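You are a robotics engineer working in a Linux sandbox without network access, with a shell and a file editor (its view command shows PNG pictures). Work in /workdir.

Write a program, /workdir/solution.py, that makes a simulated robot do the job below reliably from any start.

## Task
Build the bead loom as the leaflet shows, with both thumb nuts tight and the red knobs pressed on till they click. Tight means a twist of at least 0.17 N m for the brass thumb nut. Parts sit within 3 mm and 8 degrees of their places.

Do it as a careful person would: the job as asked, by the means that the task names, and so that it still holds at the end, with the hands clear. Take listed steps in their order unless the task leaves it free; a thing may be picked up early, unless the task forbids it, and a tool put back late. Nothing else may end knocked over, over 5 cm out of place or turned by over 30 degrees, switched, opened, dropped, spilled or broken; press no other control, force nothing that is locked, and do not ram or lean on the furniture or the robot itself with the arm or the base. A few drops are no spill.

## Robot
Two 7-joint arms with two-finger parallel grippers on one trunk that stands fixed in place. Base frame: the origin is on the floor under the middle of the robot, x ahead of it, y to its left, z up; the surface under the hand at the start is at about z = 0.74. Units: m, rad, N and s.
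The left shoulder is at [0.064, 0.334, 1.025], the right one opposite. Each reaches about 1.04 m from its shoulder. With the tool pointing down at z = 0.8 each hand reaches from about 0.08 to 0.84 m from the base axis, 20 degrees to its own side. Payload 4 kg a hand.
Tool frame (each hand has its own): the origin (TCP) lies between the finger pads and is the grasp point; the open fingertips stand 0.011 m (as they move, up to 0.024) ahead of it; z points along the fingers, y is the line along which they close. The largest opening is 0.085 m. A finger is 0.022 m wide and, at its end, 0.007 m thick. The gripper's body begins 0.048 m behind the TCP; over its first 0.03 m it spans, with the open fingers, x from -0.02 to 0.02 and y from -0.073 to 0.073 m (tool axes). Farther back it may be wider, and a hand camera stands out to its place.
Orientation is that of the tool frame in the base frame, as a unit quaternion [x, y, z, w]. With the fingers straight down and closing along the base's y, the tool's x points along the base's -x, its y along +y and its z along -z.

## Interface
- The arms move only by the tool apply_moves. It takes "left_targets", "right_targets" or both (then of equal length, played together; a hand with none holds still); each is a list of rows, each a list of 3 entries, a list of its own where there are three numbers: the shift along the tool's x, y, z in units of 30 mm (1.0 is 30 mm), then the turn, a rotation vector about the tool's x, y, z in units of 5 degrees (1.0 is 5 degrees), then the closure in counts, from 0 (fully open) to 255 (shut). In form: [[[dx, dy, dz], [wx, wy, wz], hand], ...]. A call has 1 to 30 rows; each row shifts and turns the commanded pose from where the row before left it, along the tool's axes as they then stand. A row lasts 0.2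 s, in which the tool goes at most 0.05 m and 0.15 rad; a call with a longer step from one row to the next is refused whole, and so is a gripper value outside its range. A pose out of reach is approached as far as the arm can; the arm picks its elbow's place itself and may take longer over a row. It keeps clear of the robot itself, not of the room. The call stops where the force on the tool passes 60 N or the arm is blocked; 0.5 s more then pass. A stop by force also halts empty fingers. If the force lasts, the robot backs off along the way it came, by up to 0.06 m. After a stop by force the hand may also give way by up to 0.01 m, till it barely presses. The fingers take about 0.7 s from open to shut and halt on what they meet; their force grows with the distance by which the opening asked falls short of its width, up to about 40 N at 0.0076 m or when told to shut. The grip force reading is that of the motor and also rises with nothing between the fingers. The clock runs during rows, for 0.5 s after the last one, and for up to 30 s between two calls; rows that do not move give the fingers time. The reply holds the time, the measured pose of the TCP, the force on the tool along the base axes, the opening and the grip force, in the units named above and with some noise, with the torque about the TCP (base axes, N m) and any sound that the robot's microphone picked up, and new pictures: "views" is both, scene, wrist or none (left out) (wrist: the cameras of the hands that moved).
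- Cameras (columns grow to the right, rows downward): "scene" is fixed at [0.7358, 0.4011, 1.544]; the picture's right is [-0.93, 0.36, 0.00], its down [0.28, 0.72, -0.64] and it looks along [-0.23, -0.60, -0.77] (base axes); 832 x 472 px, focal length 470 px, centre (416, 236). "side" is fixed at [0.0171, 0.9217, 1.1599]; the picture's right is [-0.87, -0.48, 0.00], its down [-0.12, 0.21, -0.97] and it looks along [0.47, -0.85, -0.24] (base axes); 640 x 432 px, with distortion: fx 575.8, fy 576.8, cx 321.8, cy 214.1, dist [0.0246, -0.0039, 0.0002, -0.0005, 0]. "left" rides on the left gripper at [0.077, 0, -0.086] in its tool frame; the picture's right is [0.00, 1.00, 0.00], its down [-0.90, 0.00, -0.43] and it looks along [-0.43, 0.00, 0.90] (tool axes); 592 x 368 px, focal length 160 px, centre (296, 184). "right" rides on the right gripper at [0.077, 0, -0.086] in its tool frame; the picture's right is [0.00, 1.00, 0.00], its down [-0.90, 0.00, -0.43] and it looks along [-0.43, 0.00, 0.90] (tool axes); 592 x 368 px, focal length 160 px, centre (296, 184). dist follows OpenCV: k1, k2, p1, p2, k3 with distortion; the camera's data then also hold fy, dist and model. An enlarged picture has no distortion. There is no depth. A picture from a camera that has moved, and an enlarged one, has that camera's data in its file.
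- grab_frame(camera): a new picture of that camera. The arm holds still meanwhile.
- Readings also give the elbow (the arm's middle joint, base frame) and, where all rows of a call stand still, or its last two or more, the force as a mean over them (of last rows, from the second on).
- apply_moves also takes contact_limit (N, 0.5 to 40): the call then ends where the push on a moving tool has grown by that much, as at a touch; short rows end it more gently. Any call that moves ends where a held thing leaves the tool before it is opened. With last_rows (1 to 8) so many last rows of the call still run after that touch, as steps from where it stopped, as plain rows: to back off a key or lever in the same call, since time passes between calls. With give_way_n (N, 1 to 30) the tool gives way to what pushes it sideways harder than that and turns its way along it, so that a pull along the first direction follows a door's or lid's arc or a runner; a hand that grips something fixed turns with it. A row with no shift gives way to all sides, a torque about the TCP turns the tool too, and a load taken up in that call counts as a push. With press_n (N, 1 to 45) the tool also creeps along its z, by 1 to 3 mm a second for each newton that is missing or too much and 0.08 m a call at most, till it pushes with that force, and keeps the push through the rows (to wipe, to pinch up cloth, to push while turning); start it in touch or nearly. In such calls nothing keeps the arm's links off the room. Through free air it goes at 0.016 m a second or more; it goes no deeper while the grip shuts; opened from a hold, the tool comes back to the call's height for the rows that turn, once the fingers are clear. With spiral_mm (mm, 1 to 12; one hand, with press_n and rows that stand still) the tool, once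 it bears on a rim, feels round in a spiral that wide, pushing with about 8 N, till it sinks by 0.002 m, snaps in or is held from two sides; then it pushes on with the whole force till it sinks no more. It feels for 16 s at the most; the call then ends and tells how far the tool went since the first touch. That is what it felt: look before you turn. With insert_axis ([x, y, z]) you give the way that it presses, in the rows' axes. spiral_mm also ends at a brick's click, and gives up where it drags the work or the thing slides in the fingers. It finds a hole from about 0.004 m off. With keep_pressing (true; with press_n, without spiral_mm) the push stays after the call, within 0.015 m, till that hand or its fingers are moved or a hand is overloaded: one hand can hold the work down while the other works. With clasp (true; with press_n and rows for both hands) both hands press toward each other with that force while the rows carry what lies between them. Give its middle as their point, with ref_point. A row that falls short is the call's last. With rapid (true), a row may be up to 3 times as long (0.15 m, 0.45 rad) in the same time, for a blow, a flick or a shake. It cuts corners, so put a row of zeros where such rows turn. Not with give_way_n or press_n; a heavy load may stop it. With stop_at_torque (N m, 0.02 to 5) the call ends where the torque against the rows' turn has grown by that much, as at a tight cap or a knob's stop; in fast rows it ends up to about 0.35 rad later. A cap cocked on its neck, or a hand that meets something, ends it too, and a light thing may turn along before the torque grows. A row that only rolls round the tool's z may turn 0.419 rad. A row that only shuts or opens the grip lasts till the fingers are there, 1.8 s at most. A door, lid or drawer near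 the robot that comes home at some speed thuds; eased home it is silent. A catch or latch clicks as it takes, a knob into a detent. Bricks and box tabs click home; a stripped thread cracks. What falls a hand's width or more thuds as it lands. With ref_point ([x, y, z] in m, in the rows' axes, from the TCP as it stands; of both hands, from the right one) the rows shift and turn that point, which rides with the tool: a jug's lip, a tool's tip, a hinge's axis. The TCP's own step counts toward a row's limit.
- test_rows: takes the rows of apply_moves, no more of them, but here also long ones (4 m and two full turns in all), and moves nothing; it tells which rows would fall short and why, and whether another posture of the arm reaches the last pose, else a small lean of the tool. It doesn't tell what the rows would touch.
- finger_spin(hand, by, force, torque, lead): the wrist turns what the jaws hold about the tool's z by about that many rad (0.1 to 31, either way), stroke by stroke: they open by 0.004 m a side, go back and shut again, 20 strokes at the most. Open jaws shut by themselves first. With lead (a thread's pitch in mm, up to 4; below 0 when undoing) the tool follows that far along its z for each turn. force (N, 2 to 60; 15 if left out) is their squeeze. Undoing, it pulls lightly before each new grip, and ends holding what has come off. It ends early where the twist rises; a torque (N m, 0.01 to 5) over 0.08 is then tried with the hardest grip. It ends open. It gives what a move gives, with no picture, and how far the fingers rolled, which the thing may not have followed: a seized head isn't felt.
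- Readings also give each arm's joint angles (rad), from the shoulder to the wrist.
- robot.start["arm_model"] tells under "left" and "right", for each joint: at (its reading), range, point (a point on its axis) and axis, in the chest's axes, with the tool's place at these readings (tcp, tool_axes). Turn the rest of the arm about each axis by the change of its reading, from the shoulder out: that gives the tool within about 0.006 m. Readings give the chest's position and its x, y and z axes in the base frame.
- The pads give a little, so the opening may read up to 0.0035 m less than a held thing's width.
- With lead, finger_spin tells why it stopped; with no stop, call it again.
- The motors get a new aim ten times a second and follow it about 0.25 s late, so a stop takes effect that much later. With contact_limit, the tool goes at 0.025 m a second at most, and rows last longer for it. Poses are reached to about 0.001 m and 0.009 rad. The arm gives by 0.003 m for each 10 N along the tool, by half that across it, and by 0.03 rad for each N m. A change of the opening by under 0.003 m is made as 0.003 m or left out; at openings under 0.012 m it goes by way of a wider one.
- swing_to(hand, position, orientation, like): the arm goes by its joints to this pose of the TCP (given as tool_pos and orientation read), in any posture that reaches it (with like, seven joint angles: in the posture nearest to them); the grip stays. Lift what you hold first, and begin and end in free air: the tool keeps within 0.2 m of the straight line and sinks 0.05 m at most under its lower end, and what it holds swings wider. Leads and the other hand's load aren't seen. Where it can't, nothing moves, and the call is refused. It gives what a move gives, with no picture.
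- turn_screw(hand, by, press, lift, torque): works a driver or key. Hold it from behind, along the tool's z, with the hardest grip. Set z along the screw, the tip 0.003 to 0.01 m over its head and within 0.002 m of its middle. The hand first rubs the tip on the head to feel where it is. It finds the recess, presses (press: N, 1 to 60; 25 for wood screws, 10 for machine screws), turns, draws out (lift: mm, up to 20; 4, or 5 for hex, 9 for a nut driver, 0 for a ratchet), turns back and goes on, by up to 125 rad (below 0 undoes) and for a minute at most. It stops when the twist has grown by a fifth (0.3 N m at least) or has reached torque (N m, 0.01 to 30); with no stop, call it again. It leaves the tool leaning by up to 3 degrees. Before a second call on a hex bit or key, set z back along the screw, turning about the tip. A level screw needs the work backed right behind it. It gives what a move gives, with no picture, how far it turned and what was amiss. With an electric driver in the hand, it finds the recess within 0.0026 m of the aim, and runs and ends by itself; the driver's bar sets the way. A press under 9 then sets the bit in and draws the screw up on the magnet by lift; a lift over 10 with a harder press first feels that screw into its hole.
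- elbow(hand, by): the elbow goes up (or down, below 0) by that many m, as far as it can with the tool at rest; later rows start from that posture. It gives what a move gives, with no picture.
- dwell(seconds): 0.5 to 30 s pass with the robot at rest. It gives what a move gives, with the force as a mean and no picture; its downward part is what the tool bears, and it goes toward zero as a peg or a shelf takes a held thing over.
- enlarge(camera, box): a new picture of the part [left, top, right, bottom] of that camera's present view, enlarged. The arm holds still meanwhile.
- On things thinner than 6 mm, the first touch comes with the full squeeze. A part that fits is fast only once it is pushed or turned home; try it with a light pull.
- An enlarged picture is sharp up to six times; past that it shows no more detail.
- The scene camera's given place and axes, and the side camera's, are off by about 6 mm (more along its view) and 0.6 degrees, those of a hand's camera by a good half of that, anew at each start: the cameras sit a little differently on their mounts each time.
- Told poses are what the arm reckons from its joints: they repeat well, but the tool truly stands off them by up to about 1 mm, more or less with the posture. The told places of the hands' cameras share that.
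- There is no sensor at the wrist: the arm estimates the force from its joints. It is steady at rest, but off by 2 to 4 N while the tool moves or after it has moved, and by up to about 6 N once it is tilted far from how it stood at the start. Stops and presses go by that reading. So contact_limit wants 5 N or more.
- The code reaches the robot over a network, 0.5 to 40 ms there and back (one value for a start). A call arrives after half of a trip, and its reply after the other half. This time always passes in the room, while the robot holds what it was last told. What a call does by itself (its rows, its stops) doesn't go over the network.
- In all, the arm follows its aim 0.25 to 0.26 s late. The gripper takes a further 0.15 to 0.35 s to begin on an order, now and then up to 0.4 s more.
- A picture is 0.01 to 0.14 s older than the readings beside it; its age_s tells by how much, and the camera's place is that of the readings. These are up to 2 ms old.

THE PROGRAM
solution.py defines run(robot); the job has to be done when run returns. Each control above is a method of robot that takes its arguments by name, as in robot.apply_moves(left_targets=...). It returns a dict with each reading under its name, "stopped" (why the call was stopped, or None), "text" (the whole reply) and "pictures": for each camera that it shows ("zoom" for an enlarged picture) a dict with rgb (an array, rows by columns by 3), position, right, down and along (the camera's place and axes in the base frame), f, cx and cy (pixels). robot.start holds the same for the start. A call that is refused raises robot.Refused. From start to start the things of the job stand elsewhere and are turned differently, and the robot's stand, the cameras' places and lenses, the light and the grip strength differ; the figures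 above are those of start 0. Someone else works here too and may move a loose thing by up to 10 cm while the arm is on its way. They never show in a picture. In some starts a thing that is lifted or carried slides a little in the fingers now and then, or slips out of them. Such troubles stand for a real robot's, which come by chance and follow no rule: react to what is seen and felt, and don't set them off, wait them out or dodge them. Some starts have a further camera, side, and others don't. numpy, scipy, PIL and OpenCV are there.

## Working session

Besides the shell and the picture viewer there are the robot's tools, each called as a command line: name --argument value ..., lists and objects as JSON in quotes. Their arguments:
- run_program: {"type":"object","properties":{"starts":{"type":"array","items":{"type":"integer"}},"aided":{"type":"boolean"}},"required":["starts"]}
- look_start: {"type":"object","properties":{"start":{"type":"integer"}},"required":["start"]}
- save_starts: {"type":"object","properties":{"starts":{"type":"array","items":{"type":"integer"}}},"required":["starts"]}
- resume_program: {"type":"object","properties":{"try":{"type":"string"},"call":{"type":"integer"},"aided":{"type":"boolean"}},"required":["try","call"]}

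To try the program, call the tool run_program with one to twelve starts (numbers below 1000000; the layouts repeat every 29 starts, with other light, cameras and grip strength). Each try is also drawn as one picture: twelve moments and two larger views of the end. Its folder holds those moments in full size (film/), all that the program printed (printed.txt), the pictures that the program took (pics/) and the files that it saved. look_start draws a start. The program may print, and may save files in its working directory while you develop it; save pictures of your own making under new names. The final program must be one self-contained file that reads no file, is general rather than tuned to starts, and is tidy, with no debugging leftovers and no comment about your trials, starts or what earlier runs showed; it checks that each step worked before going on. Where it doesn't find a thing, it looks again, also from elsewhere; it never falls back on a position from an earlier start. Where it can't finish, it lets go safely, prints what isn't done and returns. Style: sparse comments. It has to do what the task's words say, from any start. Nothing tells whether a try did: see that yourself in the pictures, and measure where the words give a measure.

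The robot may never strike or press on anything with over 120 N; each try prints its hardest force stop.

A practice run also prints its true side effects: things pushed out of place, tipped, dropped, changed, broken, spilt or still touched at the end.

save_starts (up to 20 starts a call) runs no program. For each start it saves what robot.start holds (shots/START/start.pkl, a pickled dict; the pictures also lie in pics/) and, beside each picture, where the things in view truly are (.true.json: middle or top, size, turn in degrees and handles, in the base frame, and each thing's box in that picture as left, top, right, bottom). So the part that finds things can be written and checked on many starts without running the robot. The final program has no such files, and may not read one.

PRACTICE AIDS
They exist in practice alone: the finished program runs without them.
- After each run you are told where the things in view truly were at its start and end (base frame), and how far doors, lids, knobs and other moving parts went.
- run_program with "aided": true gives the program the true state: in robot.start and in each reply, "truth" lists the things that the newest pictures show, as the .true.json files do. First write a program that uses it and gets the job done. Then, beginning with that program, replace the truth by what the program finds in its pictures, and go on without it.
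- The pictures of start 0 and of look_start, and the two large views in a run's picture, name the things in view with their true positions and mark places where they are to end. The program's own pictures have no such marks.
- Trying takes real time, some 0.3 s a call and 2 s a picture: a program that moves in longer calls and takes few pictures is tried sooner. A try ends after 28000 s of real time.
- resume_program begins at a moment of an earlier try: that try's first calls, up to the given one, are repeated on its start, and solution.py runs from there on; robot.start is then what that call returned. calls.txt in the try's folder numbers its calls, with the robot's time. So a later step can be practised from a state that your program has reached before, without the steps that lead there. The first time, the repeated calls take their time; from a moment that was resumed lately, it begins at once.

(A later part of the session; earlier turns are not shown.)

```bash
cd /workdir && cat src/a_head* src/e_arm* src/f_parts*
```

```text
"""Builds the bead loom: spacers, combs, rollers, plain side, nuts, discs, knobs."""
import collections
import itertools

import cv2
import numpy as np
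from scipy import ndimage
from scipy.spatial import cKDTree
from scipy.spatial.transform import Rotation

MM = 0.001
TABLE = 0.74
UP = np.array([0.0, 0.0, 1.0])


class Trouble(Exception):
    """A step did not work out."""


# ---------------------------------------------------------------- geometry

def frame(p=(0, 0, 0), R=None):
    T = np.eye(4)
    T[:3, 3] = p
    if R is not None:
        T[:3, :3] = R
    return T


def turn(vector):
    return Rotation.from_rotvec(vector).as_matrix()


def turn_of(R):
    return Rotation.from_matrix(R).as_rotvec()


def flat(x, y, z, yaw=0.0):
    return frame((x, y, z), turn(UP * yaw))


def yaw_of(T):
    return np.arctan2(T[1, 0], T[0, 0])


def tilt_of(T):
    return np.arccos(np.clip(T[2, 2], -1, 1))


def carry(T, P):
    return np.asarray(P) @ T[:3, :3].T + T[:3, 3]


def shifted(T, by):
    return frame(T[:3, 3] + by, T[:3, :3])


def nudged(T, step):
    return T @ frame(step[:3], turn(step[3:]))


def swung(R, axis):
    """The attitude R, turned the shortest way till its z lies along axis."""
    across = np.cross(R[:, 2], unit(axis))
    return turn(unit(across) * np.arcsin(min(norm(across), 1))) @ R


def wrap(angle):
    return (angle + np.pi) % (2 * np.pi) - np.pi


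def unit(v):
    return v / (np.linalg.norm(v, axis=-1, keepdims=True) + 1e-12)


inv = np.linalg.inv
norm = np.linalg.norm


def fingertip(width):
    """How far the fingertips stand ahead of the TCP at this opening."""
    return np.sqrt(0.057 ** 2 - (width / 2 - 0.0058) ** 2) - 0.033


def hand_blocks(width):
    """The hand as tapered blocks in the tool frame, eight corners each."""
    tip, h = fingertip(width), width / 2

    def block(x, near, far):
        return np.array([(a, b, z) for y0, y1, z in (near, far) for a in x for b in (y0, y1)])

    finger = [block((-0.011, 0.011), (h, h + 0.008, tip), (h, h + 0.015, tip - 0.012)),
              block((-0.011, 0.011), (h, h + 0.015, tip - 0.012), (h, h + 0.015, tip - 0.038)),
              block((-0.014, 0.014), (h + 0.006, h + 0.016, tip - 0.032), (h, h + 0.031, tip - 0.043)),
              block((-0.019, 0.019), (h, h + 0.031, tip - 0.041), (0.005, 0.064 + 0.1 * width, -0.09))]
    return finger + [b * (1, -1, 1) for b in finger] + [
        block((-0.017, 0.017), (-0.02, 0.02, -0.046), (-0.045, 0.045, -0.075)),
        block((-0.04, 0.04), (-0.04, 0.04, -0.092), (-0.048, 0.048, -0.26)),
        block((-0.062, -0.033), (-0.017, 0.017, -0.078), (-0.017, 0.017, -0.12)),
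        block((0.06, 0.097), (-0.016, 0.016, -0.079), (-0.016, 0.016, -0.115)),
        block((0.03, 0.078), (-0.047, 0.047, -0.133), (-0.047, 0.047, -0.16))]


# ---------------------------------------------------------------- arms

OPEN = 0.0852


class Slipped(Trouble):
    """What the hand held has left it."""


def attitude(heading, lean=0.0, roll=0.0):
    """Fingers down with the camera toward heading; lean swings the fingers to the camera's side."""
    return turn(UP * heading) @ turn((roll, -lean, 0)) @ np.diag([1.0, -1, -1])


def tilt_and_heading(R):
    tilt = unit(np.cross(-UP, R[:3, 2])) * np.arccos(np.clip(-R[2, 2], -1, 1))
    return tilt, yaw_of(turn(-tilt) @ R[:3, :3])


class Arm:
    def __init__(self, robot, side):
        self.robot, self.side = robot, side
        model = robot.start["arm_model"][side]
        joints = np.array(model["point"]) + robot.start["chest position"]
        self.shoulder = np.append(joints[0, :2], joints[1, 2])
        self.upper, self.fore = norm(joints[3] - joints[1]), norm(joints[5] - joints[3])
        self.reach, self.limits, self.cramped = self.upper + self.fore - 0.016, np.array([2.2, 1.95, 2.4]), False
        self.hand_length = norm(np.subtract(model["tcp"], model["point"][5]))
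        self.roll_sign = np.sign(model["axis"][6][2])
        self.mount, self.calibrated = np.eye(4), False
        self.closure, self.load, self.clicks = 0, None, 0
        self.read(robot.start)
        self.aim, self.trail = self.pose, [self.pose]
        first = Shot(robot.start["pictures"][side], self)
        self.lens = first.f, first.centre, first.size
        self.camera = inv(self.pose) @ first.told
        self.white = np.full(3, 190.0)
        self.white = table_colour(first)

    def read(self, reply):
        def own(name):
            return reply[f"{self.side}_{name}"]

        self.pose = frame(own("tool_pos"), Rotation.from_quat(own("orientation")).as_matrix())
        self.force, self.torque = np.array(own("wrist_force")), np.array(own("ft_torque"))
        self.width, self.joints = own("grip_width"), own("joint angles")
        self.stopped, self.text = reply["stopped"], reply["text"]

    @property
    def at(self):
        return self.pose[:3, 3]

    def bearing(self, p):
        return np.arctan2(p[1] - self.shoulder[1], p[0] - self.shoulder[0])

    def to_wrist(self, T):
        return T[:3, 3] - self.hand_length * T[:3, 2] - self.shoulder

    def stretch(self, T):
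        return norm(self.to_wrist(T))

    def wrist(self, T):
        """How far the last three joints stand from their middles when the elbow is up."""
        out, far = unit(self.to_wrist(T)), self.stretch(T)
        up = unit(UP - out[2] * out)
        dip = np.arccos(np.clip((far ** 2 + self.fore ** 2 - self.upper ** 2) / (2 * far * self.fore), -1, 1))
        fore = np.cos(dip) * out - np.sin(dip) * up
        hinge = unit(np.cross(fore, T[:3, 2]))
        return np.arccos(np.clip([hinge @ np.cross(up, out), fore @ T[:3, 2], -hinge @ T[:3, 1]], -1, 1))

    def twist(self, T):
        return abs(wrap(tilt_and_heading(T)[1] - self.bearing(T[:3, 3])))

    def reaches(self, T):
        return 0.25 < self.stretch(T) < self.reach and self.twist(T) < 2.4 and (self.wrist(T) < self.limits).all()

    def eased(self, T):
        """The pose, tipped as far as it takes to bring it into reach."""
        axis = unit(np.cross(T[:3, 3] - self.shoulder, UP))
        for angle in np.arange(0, 1, 0.01):
            tipped = frame(T[:3, 3], turn(axis * angle) @ T[:3, :3])
            if self.stretch(tipped) < self.reach + 0.003 and self.wrist(tipped)[1] < self.limits[1] + 0.02:
                break
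        return tipped

    def line(self, start, goal, step=0.04):
        """Poses along a straight way; the wrist turns the way round that its joint allows."""
        (tilt0, head0), (tilt1, head1) = tilt_and_heading(start), tilt_and_heading(goal)
        p0, p1 = start[:3, 3], goal[:3, 3]
        wound = self.roll_sign * self.joints[6] if start is self.aim and self.twist(start) > 2.5 else 0
        twist0, twist1 = wound + wrap(head0 - self.bearing(p0) - wound), wrap(head1 - self.bearing(p1))
        if abs(wrap(twist1 - twist0)) < 0.3:
            twist1 = twist0 + wrap(twist1 - twist0)
        head0, head1 = self.bearing(p0) + twist0, self.bearing(p1) + twist1
        count = int(max(norm(p1 - p0) / step, np.hypot(head1 - head0, norm(tilt1 - tilt0)) / 0.135)) + 1
        return [self.eased(frame(p0 + t * (p1 - p0),
                                 turn(tilt0 + t * (tilt1 - tilt0)) @ attitude(head0 + t * (head1 - head0))))
                for t in np.arange(1, count + 1) / count]

    def send(self, rows, **options):
        self.read(self.robot.apply_moves(**{f"{self.side}_targets": rows}, **options))
        self.clicks += any(line.startswith("heard") and ("snap" in line or "click" in line)
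                           for line in self.text.splitlines())
        if "out of reach" in self.text:
            self.aim, self.cramped = self.pose, True
            self.reach, self.limits = self.reach - 0.003, self.limits - (0.1, 0.02, 0.05)
            raise Trouble("the arm fell short of a pose")
        if "the measured one" in self.text:
            self.aim = self.pose
        elif self.stopped or "press_n" in options:
            self.recall(0)
        if self.load and self.width < self.load.width - 0.005:
            raise Slipped(f"the {self.load.name} slipped out of the fingers")

    def recall(self, slack=1.1 * MM):
        """Corrects the record of the commanded pose where it has drifted from the measured one."""
        off = inv(self.aim) @ self.pose
        self.aim = frame((self.pose if norm(off[:3, 3]) > slack else self.aim)[:3, 3],
                         (self.pose if norm(turn_of(off[:3, :3])) > 0.013 else self.aim)[:3, :3])

    def row(self, step):
        return [(step[:3] / 0.03).tolist(), (np.degrees(step[3:]) / 5).tolist(), self.closure]

    def follow(self, way, rest=0, **options):
        """Sends the poses as rows. False if something stopped the hand."""
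        rows, aims, aim = [], [], self.aim
        for goal in way:
            gap = inv(aim) @ goal
            for left in range(int(max(norm(gap[:3, 3]) / 0.047, norm(turn_of(gap[:3, :3])) / 0.145)) + 1, 0, -1):
                gap = inv(aim) @ goal
                step = np.concatenate([(gap[:3, 3] / left).round(4), (turn_of(gap[:3, :3]) / left).round(3)])
                rows.append(self.row(step))
                aim = nudged(aim, step)
                aims.append(aim)
        rows += [self.row(np.zeros(6))] * rest
        aims += [aim] * rest
        self.trail = [self.aim] + aims
        for i in range(0, len(rows), 30):
            self.aim = aims[i:i + 30][-1]
            self.send(rows[i:i + 30], **options)
            if self.stopped:
                return False
        return True

    def back_off(self):
        """Goes back a stretch along the last way."""
        reached = np.argmin([norm(aim - self.pose) for aim in self.trail])
        self.follow(self.trail[reached::-1][:12], 1)

    def go(self, goal, step=0.04, rest=0, **options):
        return self.follow(self.line(self.aim, goal, step), rest, **options)

    def lift(self, by, step=0.02, rest=0, **options):
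        return self.go(shifted(self.aim, UP * by), step, rest, **options)

    def spin(self, angle, pace, rest=0, **options):
        """Rolls the tool about its z, clockwise when it points down."""
        count = int(abs(angle) / pace) + 1
        step = np.array([0, 0, 0, 0, 0, round(angle / count, 3)])
        self.trail = [nudged(self.aim, i * step) for i in range(count + 1)]
        self.aim = self.trail[-1]
        self.send([self.row(step)] * count + [self.row(0 * step)] * rest, **options)

    def press(self, newtons, most, until=lambda: False):
        """Pushes straight down with that force, if it meets something within most."""
        idle, start = self.force[2], self.at[2]
        for _ in range(25):
            missing = newtons - (self.force[2] - idle)
            if missing < 1 or until():
                return True
            if start - self.at[2] > most or not self.lift(-np.clip(missing / 3000, MM, 0.004), 1.2 * MM, rest=1):
                break
        return False

    def raise_elbow(self):
        if abs(self.joints[2]) > 1:
            self.read(self.robot.elbow(hand=self.side, by=0.4))
            self.recall()

    def unwind(self):
        """Brings the arm into its usual posture: elbow up, fingers down, wrist not twisted."""
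        ahead = self.bearing(self.at)
        goal = self.eased(frame(self.at, attitude(ahead)))
        self.cramped = False
        self.read(self.robot.swing_to(
            hand=self.side, position=self.at.tolist(), like=[self.roll_sign * ahead, 0.3, 0, 1.8, 0, 1, 0],
            orientation=Rotation.from_matrix(goal[:3, :3]).as_quat().tolist()))
        self.aim = self.pose

    def unload(self):
        self.follow([frame(self.at, self.aim[:3, :3])], 1)

    def jaws(self, width):
        self.closure = int(np.clip(round(255 * (1 - width / OPEN)), 0, 255))
        self.follow([], 2)

    def settle(self, goal, points, within=0.3 * MM):
        """Brings points that ride with the tool to where goal puts them. The aim moves in coarse steps,
        so a few aims are tried and the best is kept."""
        tried, aim = [], goal
        self.recall()
        for attempt in range(9):
            self.go(aim, 0.02, rest=1)
            miss = carry(goal, points) - carry(self.pose, points)
            worst = norm(miss[:, :2], axis=1).max()
            if worst < within * (1 + 0.1 * attempt):
                return
            tried.append((worst, self.aim))
            dither = 0.1 * MM * attempt * np.array([np.cos(2.4 * attempt), np.sin(2.4 * attempt), 0])
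            swing = turn_of(goal[:3, :3] @ self.pose[:3, :3].T)
            aim = frame(aim[:3, 3] + 0.8 * miss.mean(0) * (1, 1, 0) + dither,
                        turn(0.6 * swing * (np.abs(swing) > 0.006)) @ aim[:3, :3])
        self.go(min(tried, key=lambda t: t[0])[1], rest=1)

    def trace_pads(self):
        self.jaws(OPEN)
        shots = [self.look(carry(self.pose, face), 0.004) for face in Pads.FACES]
        for shot in shots:
            shot.clear[:] = 1
        pose = search(Pads(), self.pose, shots, sweep(span(3, 0.3), span(3, 0.3), span(3, 0.4)))
        pose, share, traces = fit(Pads(), pose, shots, (2, 2, 2, 10, 10, 10))
        return [trace.weeded(pose) for trace in traces if share > 0.85]

    def glance(self):
        return Shot(self.robot.grab_frame(camera=self.side)["pictures"][self.side], self)

    def look(self, points, margin=0.012):
        """An enlarged picture round the points."""
        f, centre, size = self.lens
        P = carry(inv(self.pose @ self.camera @ self.mount), np.reshape(points, (-1, 3)))
        scale = f / np.maximum(P[:, 2:], 0.03)
        low, high = (centre + ((P[:, :2] - margin) * scale).min(0), centre + ((P[:, :2] + margin) * scale).max(0))
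        low, high = np.clip(low, 0, size), np.clip(high, 0, size)
        half = size / 2 * np.clip(((high - low) / size).max(), 1 / 6, 0.9)
        middle = np.clip((low + high) / 2, half, size - half)
        box = np.concatenate([middle - half, middle + half]).round(1).tolist()
        return Shot(self.robot.enlarge(camera=self.side, box=box)["pictures"]["zoom"], self)


# ---------------------------------------------------------------- the kit

BOLT, COMB, ROLLER = (38, -12), (74, 14), (109, -5)
ENDS = (-1, 1)
SLAB = [(260, 56, 0, 12, "wood")]
PIN_HOLES = [(end * x, y, 4.25, 12, "wood") for end in ENDS for x, y in (COMB, ROLLER)]
BOLT_HOLES = [(end * BOLT[0], BOLT[1], 3.4, 12, "wood") for end in ENDS]
BOLTS = Body([(end * BOLT[0], BOLT[1], 2.9, 12, 120.7, "steel") for end in ENDS])
BODIES = {
    "bolted": Body(slabs=SLAB, holes=PIN_HOLES),
    "plain": Body(slabs=SLAB, holes=PIN_HOLES + BOLT_HOLES),
    "rack": Body(slabs=[(170, 46, 0, 20, "wood")]),
    "spacer": Body([(0, 0, 9, 0.7, 79.3, "wood")], holes=[(0, 0, 3.65, 79.3, "wood")]),
    "comb": Body([(0, 0, 4, 1.7, 11, "wood"), (0, 0, 6.3, 11.5, 89.5, "wood"), (0, 0, 7, 15, 86, "steel"),
                  (0, 0, 4, 90, 99.3, "wood")]),
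    "roller": Body([(0, 0, 4, 1.7, 11, "wood"), (0, 0, 12, 12, 89, "wood"), (0, 0, 4, 90, 123.5, "wood")]),
    "nut": Body([(0, 0, 12.3, 0.7, 10.3, "brass")]),
    "disc": Body([(0, 0, 15.7, 0.5, 8.5, "black")]),
    "knob": Body([(0, 0, 12.7, 1, 17.3, "red")]),
    "axle": Body([(0, 0, 4, 0, 20.5, "wood")]),
}
NAMES = {"bolted": "bolted side", "plain": "plain side", "nut": "thumb nut", "disc": "ratchet disc"}
# Width between the fingers, height, and how far above its foot the fingertips take it.
SIZES = {kind: np.array(size) * MM for kind, size in {
    "bolted": (56, 12, 1.5), "rack": (46, 20, 2), "plain": (56, 12, 1.5), "spacer": (18, 80, 55),
    "comb": (14, 101, 65), "roller": (24, 125, 65), "nut": (25, 11, 2), "disc": (32, 9, 1.5),
    "knob": (26, 20, 4), "axle": (8, 22, 4)}.items()}
# Where on the bolted side a part belongs; its foot's height where it first meets its place and when home;
# and how far above home it may come to rest before it is screwed or pressed on.
SEATS = {"spacer": (BOLT, 122, 12, 4), "comb": (COMB, 12, 1, 4), "roller": (ROLLER, 12, 1, 4),
         "plain": ((0, 0), 126, 92, 2), "nut": (BOLT, 122, 104, 10), "disc": (ROLLER, 126, 104, 2),
         "knob": (ROLLER, 126, 115, 5)}
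# What a part has to meet, about the middle of its place.
MOUTHS = {"spacer": Body([(0, 0, 2.9, 100, 120.7, "steel")]), "comb": Body(holes=[(0, 0, 4.25, 12, "wood")]),
          "plain": Body([(end * ROLLER[0], ROLLER[1], r, z0, z1, "wood") for end in ENDS
                         for r, z0, z1 in ((12, 13, 90), (4, 91, 124.5))]),
          "disc": Body([(0, 0, 4, 104, 124.5, "wood")], holes=[(0, 0, 2.4, 126, "wood")]),
          "knob": Body([(0, 0, 4, 113, 124.5, "wood")], holes=[(0, 0, 2.4, 126, "wood")])}
MOUTHS.update(roller=MOUTHS["comb"], nut=Body([(0, 0, 2.9, 104, 120.7, "steel")]))
RACK_PLACES = {"spacer": (0.058, 0, 0.02), "comb": (0, 0, 0.009), "roller": (-0.058, 0, 0.009)}
PINNED = ("comb", "roller")
REVERSIBLE = ("spacer", "comb", "nut", "disc")
COLOURS = {"nut": "brass", "disc": "black", "knob": "red"}
STEPS = [(kind, end) for kind in SEATS for end in (ENDS if kind != "plain" else (0,))]


def seat(kind, end):
    (x, y), _, home, _ = SEATS[kind]
    return frame(np.array([end * x, y, home]) * MM)


def on_side(heading):
    return turn(UP * heading) @ turn((0, np.pi / 2, 0))


def resting(kind, point, R):
    """A part of this kind that rests on the point in the attitude R."""
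    width, height, _ = SIZES[kind]
    middle = point + UP * (height * abs(R[2, 2]) + width * norm(R[:2, 2])) / 2
    return Thing(kind, frame(middle - R[:, 2] * height / 2, R))


def filled(corners, pitch):
    """Points that fill the block with these eight corners."""
    corners = corners.reshape(2, 2, 2, 3)
    mixes = [np.linspace((1, 0), (0, 1), 2 + int(norm(np.diff(corners, axis=k), axis=-1).max() / pitch))
             for k in range(3)]
    return np.einsum("ai,bj,ck,ijkd->abcd", *mixes, corners).reshape(-1, 3)


class Thing:
    def __init__(self, kind, pose, rack=None):
        self.kind, self.pose, self.rack = kind, pose, rack
        self.name, self.body = NAMES.get(kind, kind), BODIES[kind]
        self.width, self.height, self.grip = SIZES[kind]
        self.seat = self.in_hand = None
        self.lost = self.done = False
        self.twists = []

    @property
    def middle(self):
        return carry(self.pose, UP * self.height / 2)

    @property
    def underside(self):
        return self.corners()[:, 2].min()

    @property
    def upright(self):
        return self.pose[2, 2] > 0.7

    @property
    def lying(self):
        return abs(self.pose[2, 2]) <= 0.7 and not self.body.slabs

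    @property
    def length(self):
        """Its extent along the x of its level frame."""
        return self.body.slabs[0][0] if self.body.slabs else self.height if self.lying else self.width

    def level_frame(self):
        return flat(*self.middle, np.arctan2(self.pose[1, 2], self.pose[0, 2]) if self.lying else yaw_of(self.pose))

    def reversed(self):
        return Thing(self.kind, self.pose @ frame(UP * self.height, turn((np.pi, 0, 0))))

    def corners(self, pose=None):
        length = self.body.slabs[0][0] if self.body.slabs else self.width
        box = itertools.product((-length / 2, length / 2), (-self.width / 2, self.width / 2), (0, self.height))
        return carry(self.pose if pose is None else pose, list(box))

    def footprint(self, xy=GRID_XY):
        """The distance from the thing, seen from above."""
        if self.body.slabs:
            across = np.ptp(carry(inv(self.level_frame()), self.corners())[:, 1])
            return box_distance(xy, self.middle, yaw_of(self.pose), self.length, across)
        if self.lying:
            return box_distance(xy, self.middle, yaw_of(self.level_frame()), self.length, self.width)
        return norm(xy - self.middle[:2], axis=-1) - self.width / 2

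    def stamp(self, heights):
        def raise_to(mask, z):
            heights[mask] = np.maximum(heights[mask], z - TABLE)

        if self.body.slabs or self.lying:
            raise_to(self.footprint() < CELL / 2, self.corners()[:, 2].max())
        extra = {"bolted": BOLTS.cylinders, "rack": [(0.058, 0, 0.003, 0.02, 0.036, "")]}.get(self.kind, [])
        for x, y, r, z0, z1, _ in [] if self.lying else self.body.cylinders + extra:
            slant = np.sin(tilt_of(self.pose))
            for z in np.linspace(z0, z1, 2 + int(slant * (z1 - z0) / r)):
                p = carry(self.pose, (x, y, z))
                raise_to(norm(GRID_XY - p[:2], axis=-1) < r + CELL / 2, p[2] + r * slant + MM)


def hand_points(width):
    return np.concatenate([filled(block, 0.005 if block[0, 2] > -0.05 else 0.012) for block in hand_blocks(width)])


class Relief:
    """Tells how much room the hand has beside what stands on the table."""
    GAPS = (0.0025, 0.005, 0.01, 0.015, 0.025)

    def __init__(self, heights):
        self.grown = [cv2.dilate(heights, cv2.getStructuringElement(
            cv2.MORPH_ELLIPSE, (2 * round(gap / CELL) + 1,) * 2)) for gap in self.GAPS]

    def room(self, P):
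        at, room = cell(P), 0.0
        for gap, heights in zip(self.GAPS, self.grown):
            below = heights[at]
            if ((below > 0) & (P[:, 2] - TABLE < below + gap / 2)).any():
                break
            room = gap
        return room
```

```bash
cd /workdir && cat src/g_bench*
```

```text
# ---------------------------------------------------------------- what is where

HEADINGS = np.radians(np.arange(0, 360, 5))
OVER_ALL = TABLE + 0.155


class Lost(Trouble):
    """A thing has to be looked for again."""

    def __init__(self, thing, why="is not where it was"):
        super().__init__(f"the {thing.name} {why}")
        self.thing = thing


def shows_bore(shot, foot):
    """Whether the end of a knob at that pose has a dark hole in its middle."""
    middle, face = (shot.colours(shot.project(carry(foot, sweep(span(r, r / 3), span(r, r / 3))[:, :3])))[:, 0]
                    for r in (2.4, 7.5))
    return middle.min() < 0.75 * np.median(face)


class Bench:
    def __init__(self, robot):
        self.robot = robot
        self.left, self.right = Arm(robot, "left"), Arm(robot, "right")
        self.things, self.loom, self.busy = [], Thing("bolted", frame()), self.left
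        self.scenery, self.clutter, self.bare = np.zeros(GRID, np.float32), np.zeros(GRID, bool), np.zeros(GRID, bool)
        self.held_end = 0

    @property
    def level(self):
        """The table's height as the right arm reckons it."""
        return self.loom.pose[2, 3]

    def loose(self, kind):
        return [t for t in self.things if t.kind == kind and t.seat is None]

    def seated(self, kind, end):
        return next((t for t in self.things
                     if t.kind == kind and t.seat is not None and np.sign(t.seat[0, 3]) == end), None)

    def top_side(self):
        return self.seated("plain", 0) or self.loom

    def in_place(self, but=None):
        """The things that are known to rest where they were last seen."""
        loom_lost = self.top_side().lost
        return [t for t in self.things if t is not but and t.in_hand is None
                and not (t.lost or (t.rack and t.rack.lost) or (loom_lost and t.seat is not None))]

    def riders(self, thing):
        """All that moves with the thing, itself included."""
        on_loom = [t for t in self.things if t is self.loom or t.seat is not None]
        return on_loom if thing in on_loom else [t for t in self.things if thing in (t, t.rack)]

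    def note(self, thing, pose):
        if self.loom in self.riders(thing):
            pose = flat(*pose[:2, 3], thing.pose[2, 3], yaw_of(pose))
        move = pose @ inv(thing.pose)
        for rider in self.riders(thing):
            rider.pose = move @ rider.pose

    def heights(self, but=None, trim=0):
        heights = ndimage.grey_erosion(self.scenery, 2 * trim + 1)
        for thing in self.in_place(but):
            thing.stamp(heights)
        if self.held_end:
            hand = carry(self.left.pose, hand_points(self.left.width))
            np.maximum.at(heights, cell(hand), hand[:, 2] - TABLE)
        return heights

    def relief(self, floor, but=None, trim=0):
        """Of all that rises over that level."""
        heights = self.heights(but, trim)
        return Relief(heights * (heights > floor - TABLE + 0.003))

    def screens(self, thing, pose=None):
        """What may stand between the right camera and the thing, were it at that pose."""
        load, move = self.right.load, np.eye(4) if pose is None else pose @ inv(thing.pose)
        poses = {t: t.pose for t in self.in_place() + [self.loom]} | {t: move @ t.pose for t in self.riders(thing)}
        if load:
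            poses[load] = self.right.pose @ load.in_hand
        return [(t.body, at) for t, at in poses.items() if t is not thing] + [(BOLTS, poses[self.loom])]

    def travel(self, arm, goal):
        """Moves to a pose over the work, high enough to pass over everything."""
        if self.busy is not arm and not self.held_end:
            self.park(self.busy)
        self.busy = arm
        arm.raise_elbow()
        points = hand_points(arm.width)
        if arm.load:
            points = np.concatenate([points, filled(arm.load.corners(arm.load.in_hand), 0.012)])
        relief, start = Relief(self.heights()), arm.aim
        floor = OVER_ALL - 0.01 if norm((goal - start)[:2, 3]) > 0.05 else TABLE + 0.015
        for height in min(start[2, 3], goal[2, 3]) + np.arange(0, 0.4, 0.015):
            a, b = (shifted(T, UP * max(0, height - T[2, 3])) for T in (start, goal))
            stages = (carry(T, points) for T in arm.line(a, b, 0.02))
            if height > TABLE + 0.3 or all(P[:, 2].min() > floor and relief.room(P) >= 0.015 for P in stages):
                break
        pace = 0.025 if arm.load else 0.04
        if not arm.follow(arm.line(start, a, pace) + arm.line(a, b, pace) + arm.line(b, goal, pace), rest=2):
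            raise Trouble(f"the arm was stopped on its way: {arm.stopped}")
        arm.recall()

    def park(self, arm):
        p = np.array([0.41, 1.65 * arm.shoulder[1], TABLE + 0.34])
        arm.lift(max(0, TABLE + 0.33 - arm.at[2]), 0.04)
        if arm.cramped:
            arm.unwind()
        arm.go(frame(p, attitude(arm.bearing(p))), rest=1)
        if abs(arm.joints[0] - arm.roll_sign * arm.bearing(p)) > 1.5:
            arm.unwind()

    def scan(self, shift=0.0):
        """Wide pictures of the whole table."""
        arm, shots = self.right, []
        for i, y in enumerate(np.linspace(-0.72, 0.09, 14) + shift):
            side = y - arm.shoulder[1]
            x = (0.47, 0.57)[i % 2] - 0.25 * max(0, abs(side) - 0.25) + shift
            view = frame((x, y, TABLE + (0.36 if arm.load else 0.29)), attitude(np.pi / 2 + 0.6 * min(0, side)))
            if not shots:
                self.travel(arm, shifted(arm.aim, UP * max(0, view[2, 3] - arm.at[2])))
            arm.go(view, rest=1)
            shots.append(arm.glance().past_load())
        return Survey(shots, self.clutter)

    def look_around(self, spot, reach):
        """Enlarged pictures of what lies within reach of a spot, from four sides."""
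        arm, shots = self.right, []
        heading, away = arm.bearing(spot), norm((spot - arm.shoulder)[:2])
        over = frame((*spot[:2], TABLE + (0.36 if arm.load else 0.29)), attitude(heading))
        over = over @ frame((np.clip(away - 0.05, 0.37, arm.reach - 0.04) - away, 0, 0))
        if not arm.load:
            arm.closure = 0
        for x, y in ((-0.11, -0.12), (0.04, -0.07), (0.04, 0.07), (-0.11, 0.12)):
            self.travel(arm, over @ frame((x, y, 0)))
            shots.append(arm.look(spot, reach).past_load())
        return Survey(shots, self.clutter, arm.white)

    def hover_across(self, pose, height, back):
        views = [frame((*pose[:2, 3], TABLE + height), attitude(yaw_of(pose) + end * np.pi / 2)) @ frame((-back, 0, 0))
                 for end in ENDS]
        self.travel(self.right, min(views, key=self.right.twist))

    def read_side(self, pose):
        """Looks at a loom side closely and tells which one it is and how it lies."""
        arm = self.right
        self.hover_across(pose, 0.24, 0.04)
        shots = [arm.look(Thing("plain", pose).corners(), 0.02)]
        blank = Body(slabs=SLAB)
        pose = search(blank, pose, shots, sweep(span(12, 1.5), span(12, 1.5), span(12, 6), yaw=span(45, 15)))
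        pose, share, _ = fit(blank, pose, shots, (5, 5, 8, 1, 1, 30))

        def darkness(at, holes):
            spots = carry(at, np.array([(x, y, z) for x, y, _, z, _ in holes]) * MM)
            return ramp(shots[0].colours(shots[0].project(spots))[:, 0] / arm.white[0], 0.7, 0.5)

        pose = max((pose, pose @ flat(0, 0, 0, np.pi)), key=lambda at: darkness(at, PIN_HOLES).sum())
        if share < 0.5 or darkness(pose, PIN_HOLES).sum() < 1.5:
            return None
        drilled = fit(Body(holes=BOLT_HOLES), pose, shots, (0.5,) * 6, reaches=(3, 2))[1] > 0.75
        plain = drilled and darkness(pose, BOLT_HOLES).min() > 0.3
        return Thing("plain" if plain else "bolted", flat(*pose[:2, 3], TABLE, yaw_of(pose)))

    def calibrate(self, side):
        arm, traces = self.right, []
        middle, screens = side.pose[:3, 3], [(BOLTS, side.pose)]
        for swing, lean, x, y, z in ((1.6, 0, 0.04, 0.04, 0.21), (0.8, 0.35, -0.06, 0, 0.2), (0, 0, 0, -0.06, 0.19),
                                     (-0.8, -0.2, -0.02, 0.03, 0.22), (-1.6, 0, -0.05, 0, 0.19)):
            heading = arm.bearing(middle) + swing
            back = (0.03 + 0.2 * lean) * attitude(heading)[:, 0]
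            self.travel(arm, frame(middle + (x, y, z) - back, attitude(heading, lean)))
            shots = [arm.look(carry(side.pose, [(end * x, y, 0.012) for x in (0.04, 0.13) for y in (-0.028, 0.028)]))
                     for end in ENDS]
            pose = search(side.body, side.pose, shots,
                          sweep(span(15, 1.5), span(15, 1.5), span(15, 3), yaw=span(20, 20)), screens)
            pose = search(side.body, pose, shots,
                          sweep(span(1.5, 0.5), span(1.5, 0.5), span(3, 1), yaw=span(14, 7)), screens)
            pose, share, found = fit(side.body, pose, shots, (2, 2, 2, 2, 2, 10), screens, reaches=(8, 4, 2))
            if share < 0.5:
                raise Lost(side)
            traces += [trace.weeded(pose) for trace in found]
        side.pose, error = fit_mount(arm, side.pose, traces)
        if error > 2.5:
            arm.mount = np.eye(4)
            raise Trouble("the views of the bolted side disagree")
        side.pose, _ = fit_mount(arm, side.pose, traces, arm.trace_pads())
        arm.calibrated = True

    def take_stock(self, shift):
        arm, survey = self.right, self.scan(shift)
        arm.white = np.median(survey.whites, 0)
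        self.things, self.scenery, sides = [], survey.heights(), {}
        for _, pose in survey.bars("pine", 0.26, 0.056, 0.012)[:4]:
            side = self.read_side(pose) if len(sides) < 2 else None
            if side:
                sides.setdefault(side.kind, side)
        self.things += sides.values()
        if "bolted" in sides:
            self.loom = sides["bolted"]
            self.calibrate(self.loom)
        for pose in self.racks(survey)[:2]:
            rack = Thing("rack", pose)
            self.things += [rack] + [Thing(kind, pose @ frame(p), rack) for kind, p in RACK_PLACES.items()]
        for kind, count in (("bolted", 1), ("plain", 1), ("rack", 2)):
            if len(self.loose(kind)) < count:
                raise Trouble(f"a {NAMES.get(kind, kind)} was not found")
        sides["plain"].pose = survey.refine(sides["plain"])[1]
        for kind, colour in COLOURS.items():
            found = [(score, *survey.refine(Thing(kind, pose)))
                     for score, pose in survey.rounds(colour, SIZES[kind][0] / 2, SIZES[kind][1])]
            for score, merit, pose in sorted(found + 2 * [(0, 0, self.loom.pose)], key=lambda f: -f[0] * f[1])[:2]:
                self.things.append(Thing(kind, pose))
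                self.things[-1].lost = score * merit < 0.3
        for thing in set(self.things) - {self.loom}:
            foot = RACK_PLACES[thing.kind][2] if thing.rack else 0
            thing.pose = flat(*thing.pose[:2, 3], self.level + foot, yaw_of(thing.pose))
        self.set_scenery(survey.heights())
        self.set_clutter(survey)

    def set_clutter(self, survey):
        """Marks the bare table round the kit, and as clutter all else that is too large to be a small part."""
        survey.mark_strays(self.in_place())
        strays = survey.mosaic("stray", 0.01) > 0.3
        for thing in self.in_place():
            strays[thing.footprint() < 0.015] = False
        corners = np.concatenate([t.corners()[:, :2] for t in self.in_place()])
        among = ((GRID_XY > corners.min(0)) & (GRID_XY < corners.max(0))).all(-1)
        self.bare = among & (ndimage.distance_transform_edt(~ndimage.binary_opening(strays)) * CELL > 0.047)
        large = ndimage.binary_opening(strays, np.ones((17, 17))) | (self.scenery > 0.03)
        self.clutter = ndimage.binary_dilation(large, iterations=3)

    def set_scenery(self, heights):
        """Keeps the heights of all that is not part of the kit. Leaflets go on rising behind their mapped part."""
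        heights = ndimage.grey_closing(heights, 9)
        for thing in self.in_place():
            heights[thing.footprint() < 0.025] = 0
        self.scenery = np.where(heights < 0.025, ndimage.grey_opening(heights, 4), heights)
        tall = cv2.dilate((self.scenery > 0.17).astype(np.uint8), np.ones((30, 1), np.uint8), anchor=(0, 29))
        self.scenery[tall > 0] = 0.27

    @staticmethod
    def racks(survey):
        """Their poses, the surest first. The dark spacer tells the ends apart."""
        oak = survey.mosaic("oak", 0.07)
        found = [(score * survey.refine(Thing("rack", pose))[0], pose)
                 for score, pose in survey.bars("oak", 0.17, 0.046, 0.02)]
        return [max((pose, pose @ flat(0, 0, 0, np.pi)), key=lambda at: oak[cell(carry(at, RACK_PLACES["spacer"]))])
                for merit, pose in sorted(found, key=lambda f: -f[0]) if merit > 0.24]

    def inspect(self, thing, reach):
        """Measures a loose thing from where the right hand is."""
        shots, screens = [self.right.look(thing.corners(), reach * MM + 0.005)], self.screens(thing)
        yaws = span(4 * reach, 10) if thing.body.slabs or thing.lying else (0,)
        steps, about = sweep(span(reach, 0.7), span(reach, 0.7), yaw=yaws), thing.level_frame()
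        pose = search(thing.body, thing.pose, shots, steps, screens, about)
        pose, share, traces = fit(thing.body, pose, shots, ON_TABLE, screens, about)
        if share < 0.35 or (thing.length > 0.05 and firmness(pose, traces) < 0.22):
            raise Lost(thing)
        self.note(thing, pose)
        if thing.kind == "knob" and thing.upright and shows_bore(shots[0], thing.reversed().pose):
            raise Lost(thing, "is upside down")


# ---------------------------------------------------------------- finding what has strayed

class Seeker(Bench):
    def supports(self, point):
        """The point let down onto the table or board under it; onto both near a board's edge."""
        tops = [(t.corners()[:, 2].max(), t.footprint(point[:2])) for t in self.in_place() if t.body.slabs]
        tops = [(z, out) for z, out in tops if out < 0.006 and z < point[2] + 0.025] + [(self.level, -1)]
        lowest = max(z for z, out in tops if out < -0.006)
        return [np.append(point[:2], z) for z, _ in tops if z >= lowest]

    def board_guesses(self, survey, thing):
        kind, free = thing.kind, thing in self.loose("plain")
        for lift in (0, 0.092, 0.126) if free else (thing.pose[2, 3] - TABLE,):
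            for _, pose in survey.bars("oak" if kind == "rack" else "pine", thing.length, thing.width,
                                       lift + thing.height, 0.2)[:3]:
                ways = [Thing(kind, pose @ flat(0, 0, lift, yaw)) for yaw in (0, np.pi)]
                yield ways if free else [max(ways, key=lambda way: way.pose[:, 0] @ thing.pose[:, 0])]
        if free:
            survey.mark_strays(self.in_place(thing))
            on_edge = frame((0, thing.height / 2, thing.width / 2), turn((np.pi / 2, 0, 0)))
            for _, pose in survey.bars("stray", thing.length, 0.02, 0.04, 0.2)[:2]:
                yield [Thing(kind, pose @ flat(0, 0, 0, side) @ on_edge @ flat(0, 0, 0, yaw))
                       for side, yaw in itertools.product((0, np.pi), repeat=2)]

    def round_guesses(self, survey, thing):
        ways = [np.eye(3), turn((np.pi, 0, 0))] + [on_side(heading) for heading in np.arange(0, np.pi, 0.26)]
        for floor in (0, 0.104):
            for _, pose in survey.rounds(COLOURS[thing.kind], thing.width / 2, thing.height, floor, 0.4):
                for p in self.supports(pose[:3, 3]):
                    if p[2] > TABLE + floor - 0.01:
                        yield [resting(thing.kind, p, R) for R in ways]

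    def post_guesses(self, survey, thing):
        kind = thing.kind
        survey.mark_strays(self.in_place(thing))
        for _, pose in survey.bars("stray", 0.08, thing.width, 0.014, 0.15)[:5]:
            yield [resting(kind, p, on_side(yaw_of(pose) + yaw)) for p in self.supports(pose[:3, 3])
                   for yaw in (0, np.pi)[:1 if kind in REVERSIBLE else 2]]
        slants = [frame()] + [frame(UP * 0.006, turn(0.45 * attitude(heading)[:, 0])) for heading in HEADINGS[::9]]
        for rack in self.loose("rack"):
            yield [Thing(kind, rack.pose @ frame(RACK_PLACES[kind]) @ slant) for slant in slants]
        if kind not in PINNED:
            for _, pose in survey.rounds("oak", thing.width / 2, thing.height, bare=0)[:3]:
                yield [Thing(kind, frame(p)) for p in self.supports(pose[:3, 3])]

    def guesses(self, survey, thing):
        """For each place where the thing may be, the ways in which it may rest there."""
        kind = thing.kind
        guess = self.board_guesses if thing.body.slabs else self.round_guesses if kind in COLOURS else self.post_guesses
        groups = list(guess(survey, thing))
        if not thing.body.slabs:
            groups += [[Thing(kind, self.loom.pose @ seat(kind, end) @ frame(UP * lift * MM))
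                        for lift in range(0, SEATS[kind][3], 2)] for end in ENDS]
        return [group for group in groups if self.vacant(thing, group[0].middle)]

    def vacant(self, thing, spot):
        """Whether the spot is in reach, and taken neither by tall scenery nor by the thing's twin."""
        twins = [t.middle for t in self.in_place(thing) if t.width == thing.width]
        tall = cv2.dilate(self.scenery, np.ones((5, 5), np.uint8))[cell(spot)] > 0.03
        return spot[0] < 1 and not tall and all(norm(middle - spot) > 0.6 * thing.width for middle in twins)

    def best_way(self, survey, thing, ways):
        """(merit, way) of the way of resting that suits the pictures best."""
        def best(starts, askew):
            return max((survey.refine(way, self.screens(thing, way.pose), askew) for way in starts), key=lambda f: f[0])

        merit, pose = best(ways, False)
        if merit < 0.62 and len(self.riders(thing)) == 1:
            better, askew = best([Thing(thing.kind, pose)] if thing.kind in COLOURS else ways, True)
            if better > merit + 0.15:
                merit, pose = better - 0.08, askew
        way = Thing(thing.kind, pose)
        return merit * self.vacant(thing, way.middle), way

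    def right_way_round(self, survey, found, screens):
        """Tells a knob's ends apart by its bore. Of equal ends, the lower one is taken as the foot."""
        if found.kind in REVERSIBLE and found.pose[2, 2] < 0:
            return found.reversed()
        if found.kind != "knob":
            return found
        ways = [found, Thing("knob", survey.refine(found.reversed(), screens)[1])]

        def facing(view):
            way, shot = view
            foot = way.pose[:3, 3]
            hidden = any(body.hides(carry(inv(at), shot.eye), carry(inv(at), [foot]))[0] for body, at in screens)
            return unit(foot - shot.eye) @ way.pose[:3, 2] - (hidden or not shot.shows(shot.project(foot)))

        way, shot = max(itertools.product(ways, survey.shots), key=facing)
        return way if shows_bore(shot, way.pose) else ways[way is ways[0]]

    def leads(self, survey, thing):
        """The most promising guesses, each with its best way first. Far ones count less."""
        leads = []
        for ways in self.guesses(survey, thing):
            merit, way = self.best_way(survey, thing, ways)
            if merit > 0.14:
                leads.append((merit / (0.3 + max(0.1, norm((way.middle - thing.middle)[:2]))), [way] + ways))
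        return [ways for _, ways in sorted(leads, key=lambda lead: -lead[0])[:3]]

    def identify(self, survey, thing):
        for ways in self.leads(survey, thing):
            close = self.look_around(ways[0].middle, max(0.11, thing.length / 2 + 0.02))
            merit, found = self.best_way(close, thing, ways)
            if merit > (0.45 if thing.kind in COLOURS else 0.39):
                self.note(thing, self.right_way_round(close, found, self.screens(thing)).pose)
                return True
        return False

    def find(self, thing, shift=0.0):
        """Looks for a thing round its last place, then all over the table."""
        thing.lost = True
        if not thing.body.slabs:
            thing.seat, thing.rack, thing.done = None, None, False
        spot = np.append(thing.middle[:2] + shift, TABLE)
        if not (self.identify(self.look_around(spot, 0.17), thing) or self.identify(self.scan(shift), thing)):
            raise Trouble(f"the {thing.name} was not found")
        thing.lost = False
        self.scenery[thing.footprint() < 0.008] = 0
        if thing.kind in RACK_PLACES and thing.upright:
            thing.rack = next((rack for rack in self.loose("rack") if rack.footprint(thing.pose[:2, 3]) < 0), None)
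        for kind, end in STEPS:
            off = inv(self.loom.pose @ seat(kind, end)) @ thing.pose
            square = tilt_of(off) < 0.1 and (end or abs(yaw_of(off)) < 0.02)
            if kind == thing.kind and square and norm(off[:2, 3]) < 2.5 * MM and off[2, 3] < (SEATS[kind][3] + 1) * MM:
                thing.seat = seat(kind, end)

    def find_lost(self, kind, shift):
        """Boards first, since they carry the rest; then the parts of this kind."""
        for thing in sorted(self.things, key=lambda t: not t.body.slabs):
            if thing.lost and (thing.body.slabs or thing.kind == kind):
                self.find(thing, shift)
```

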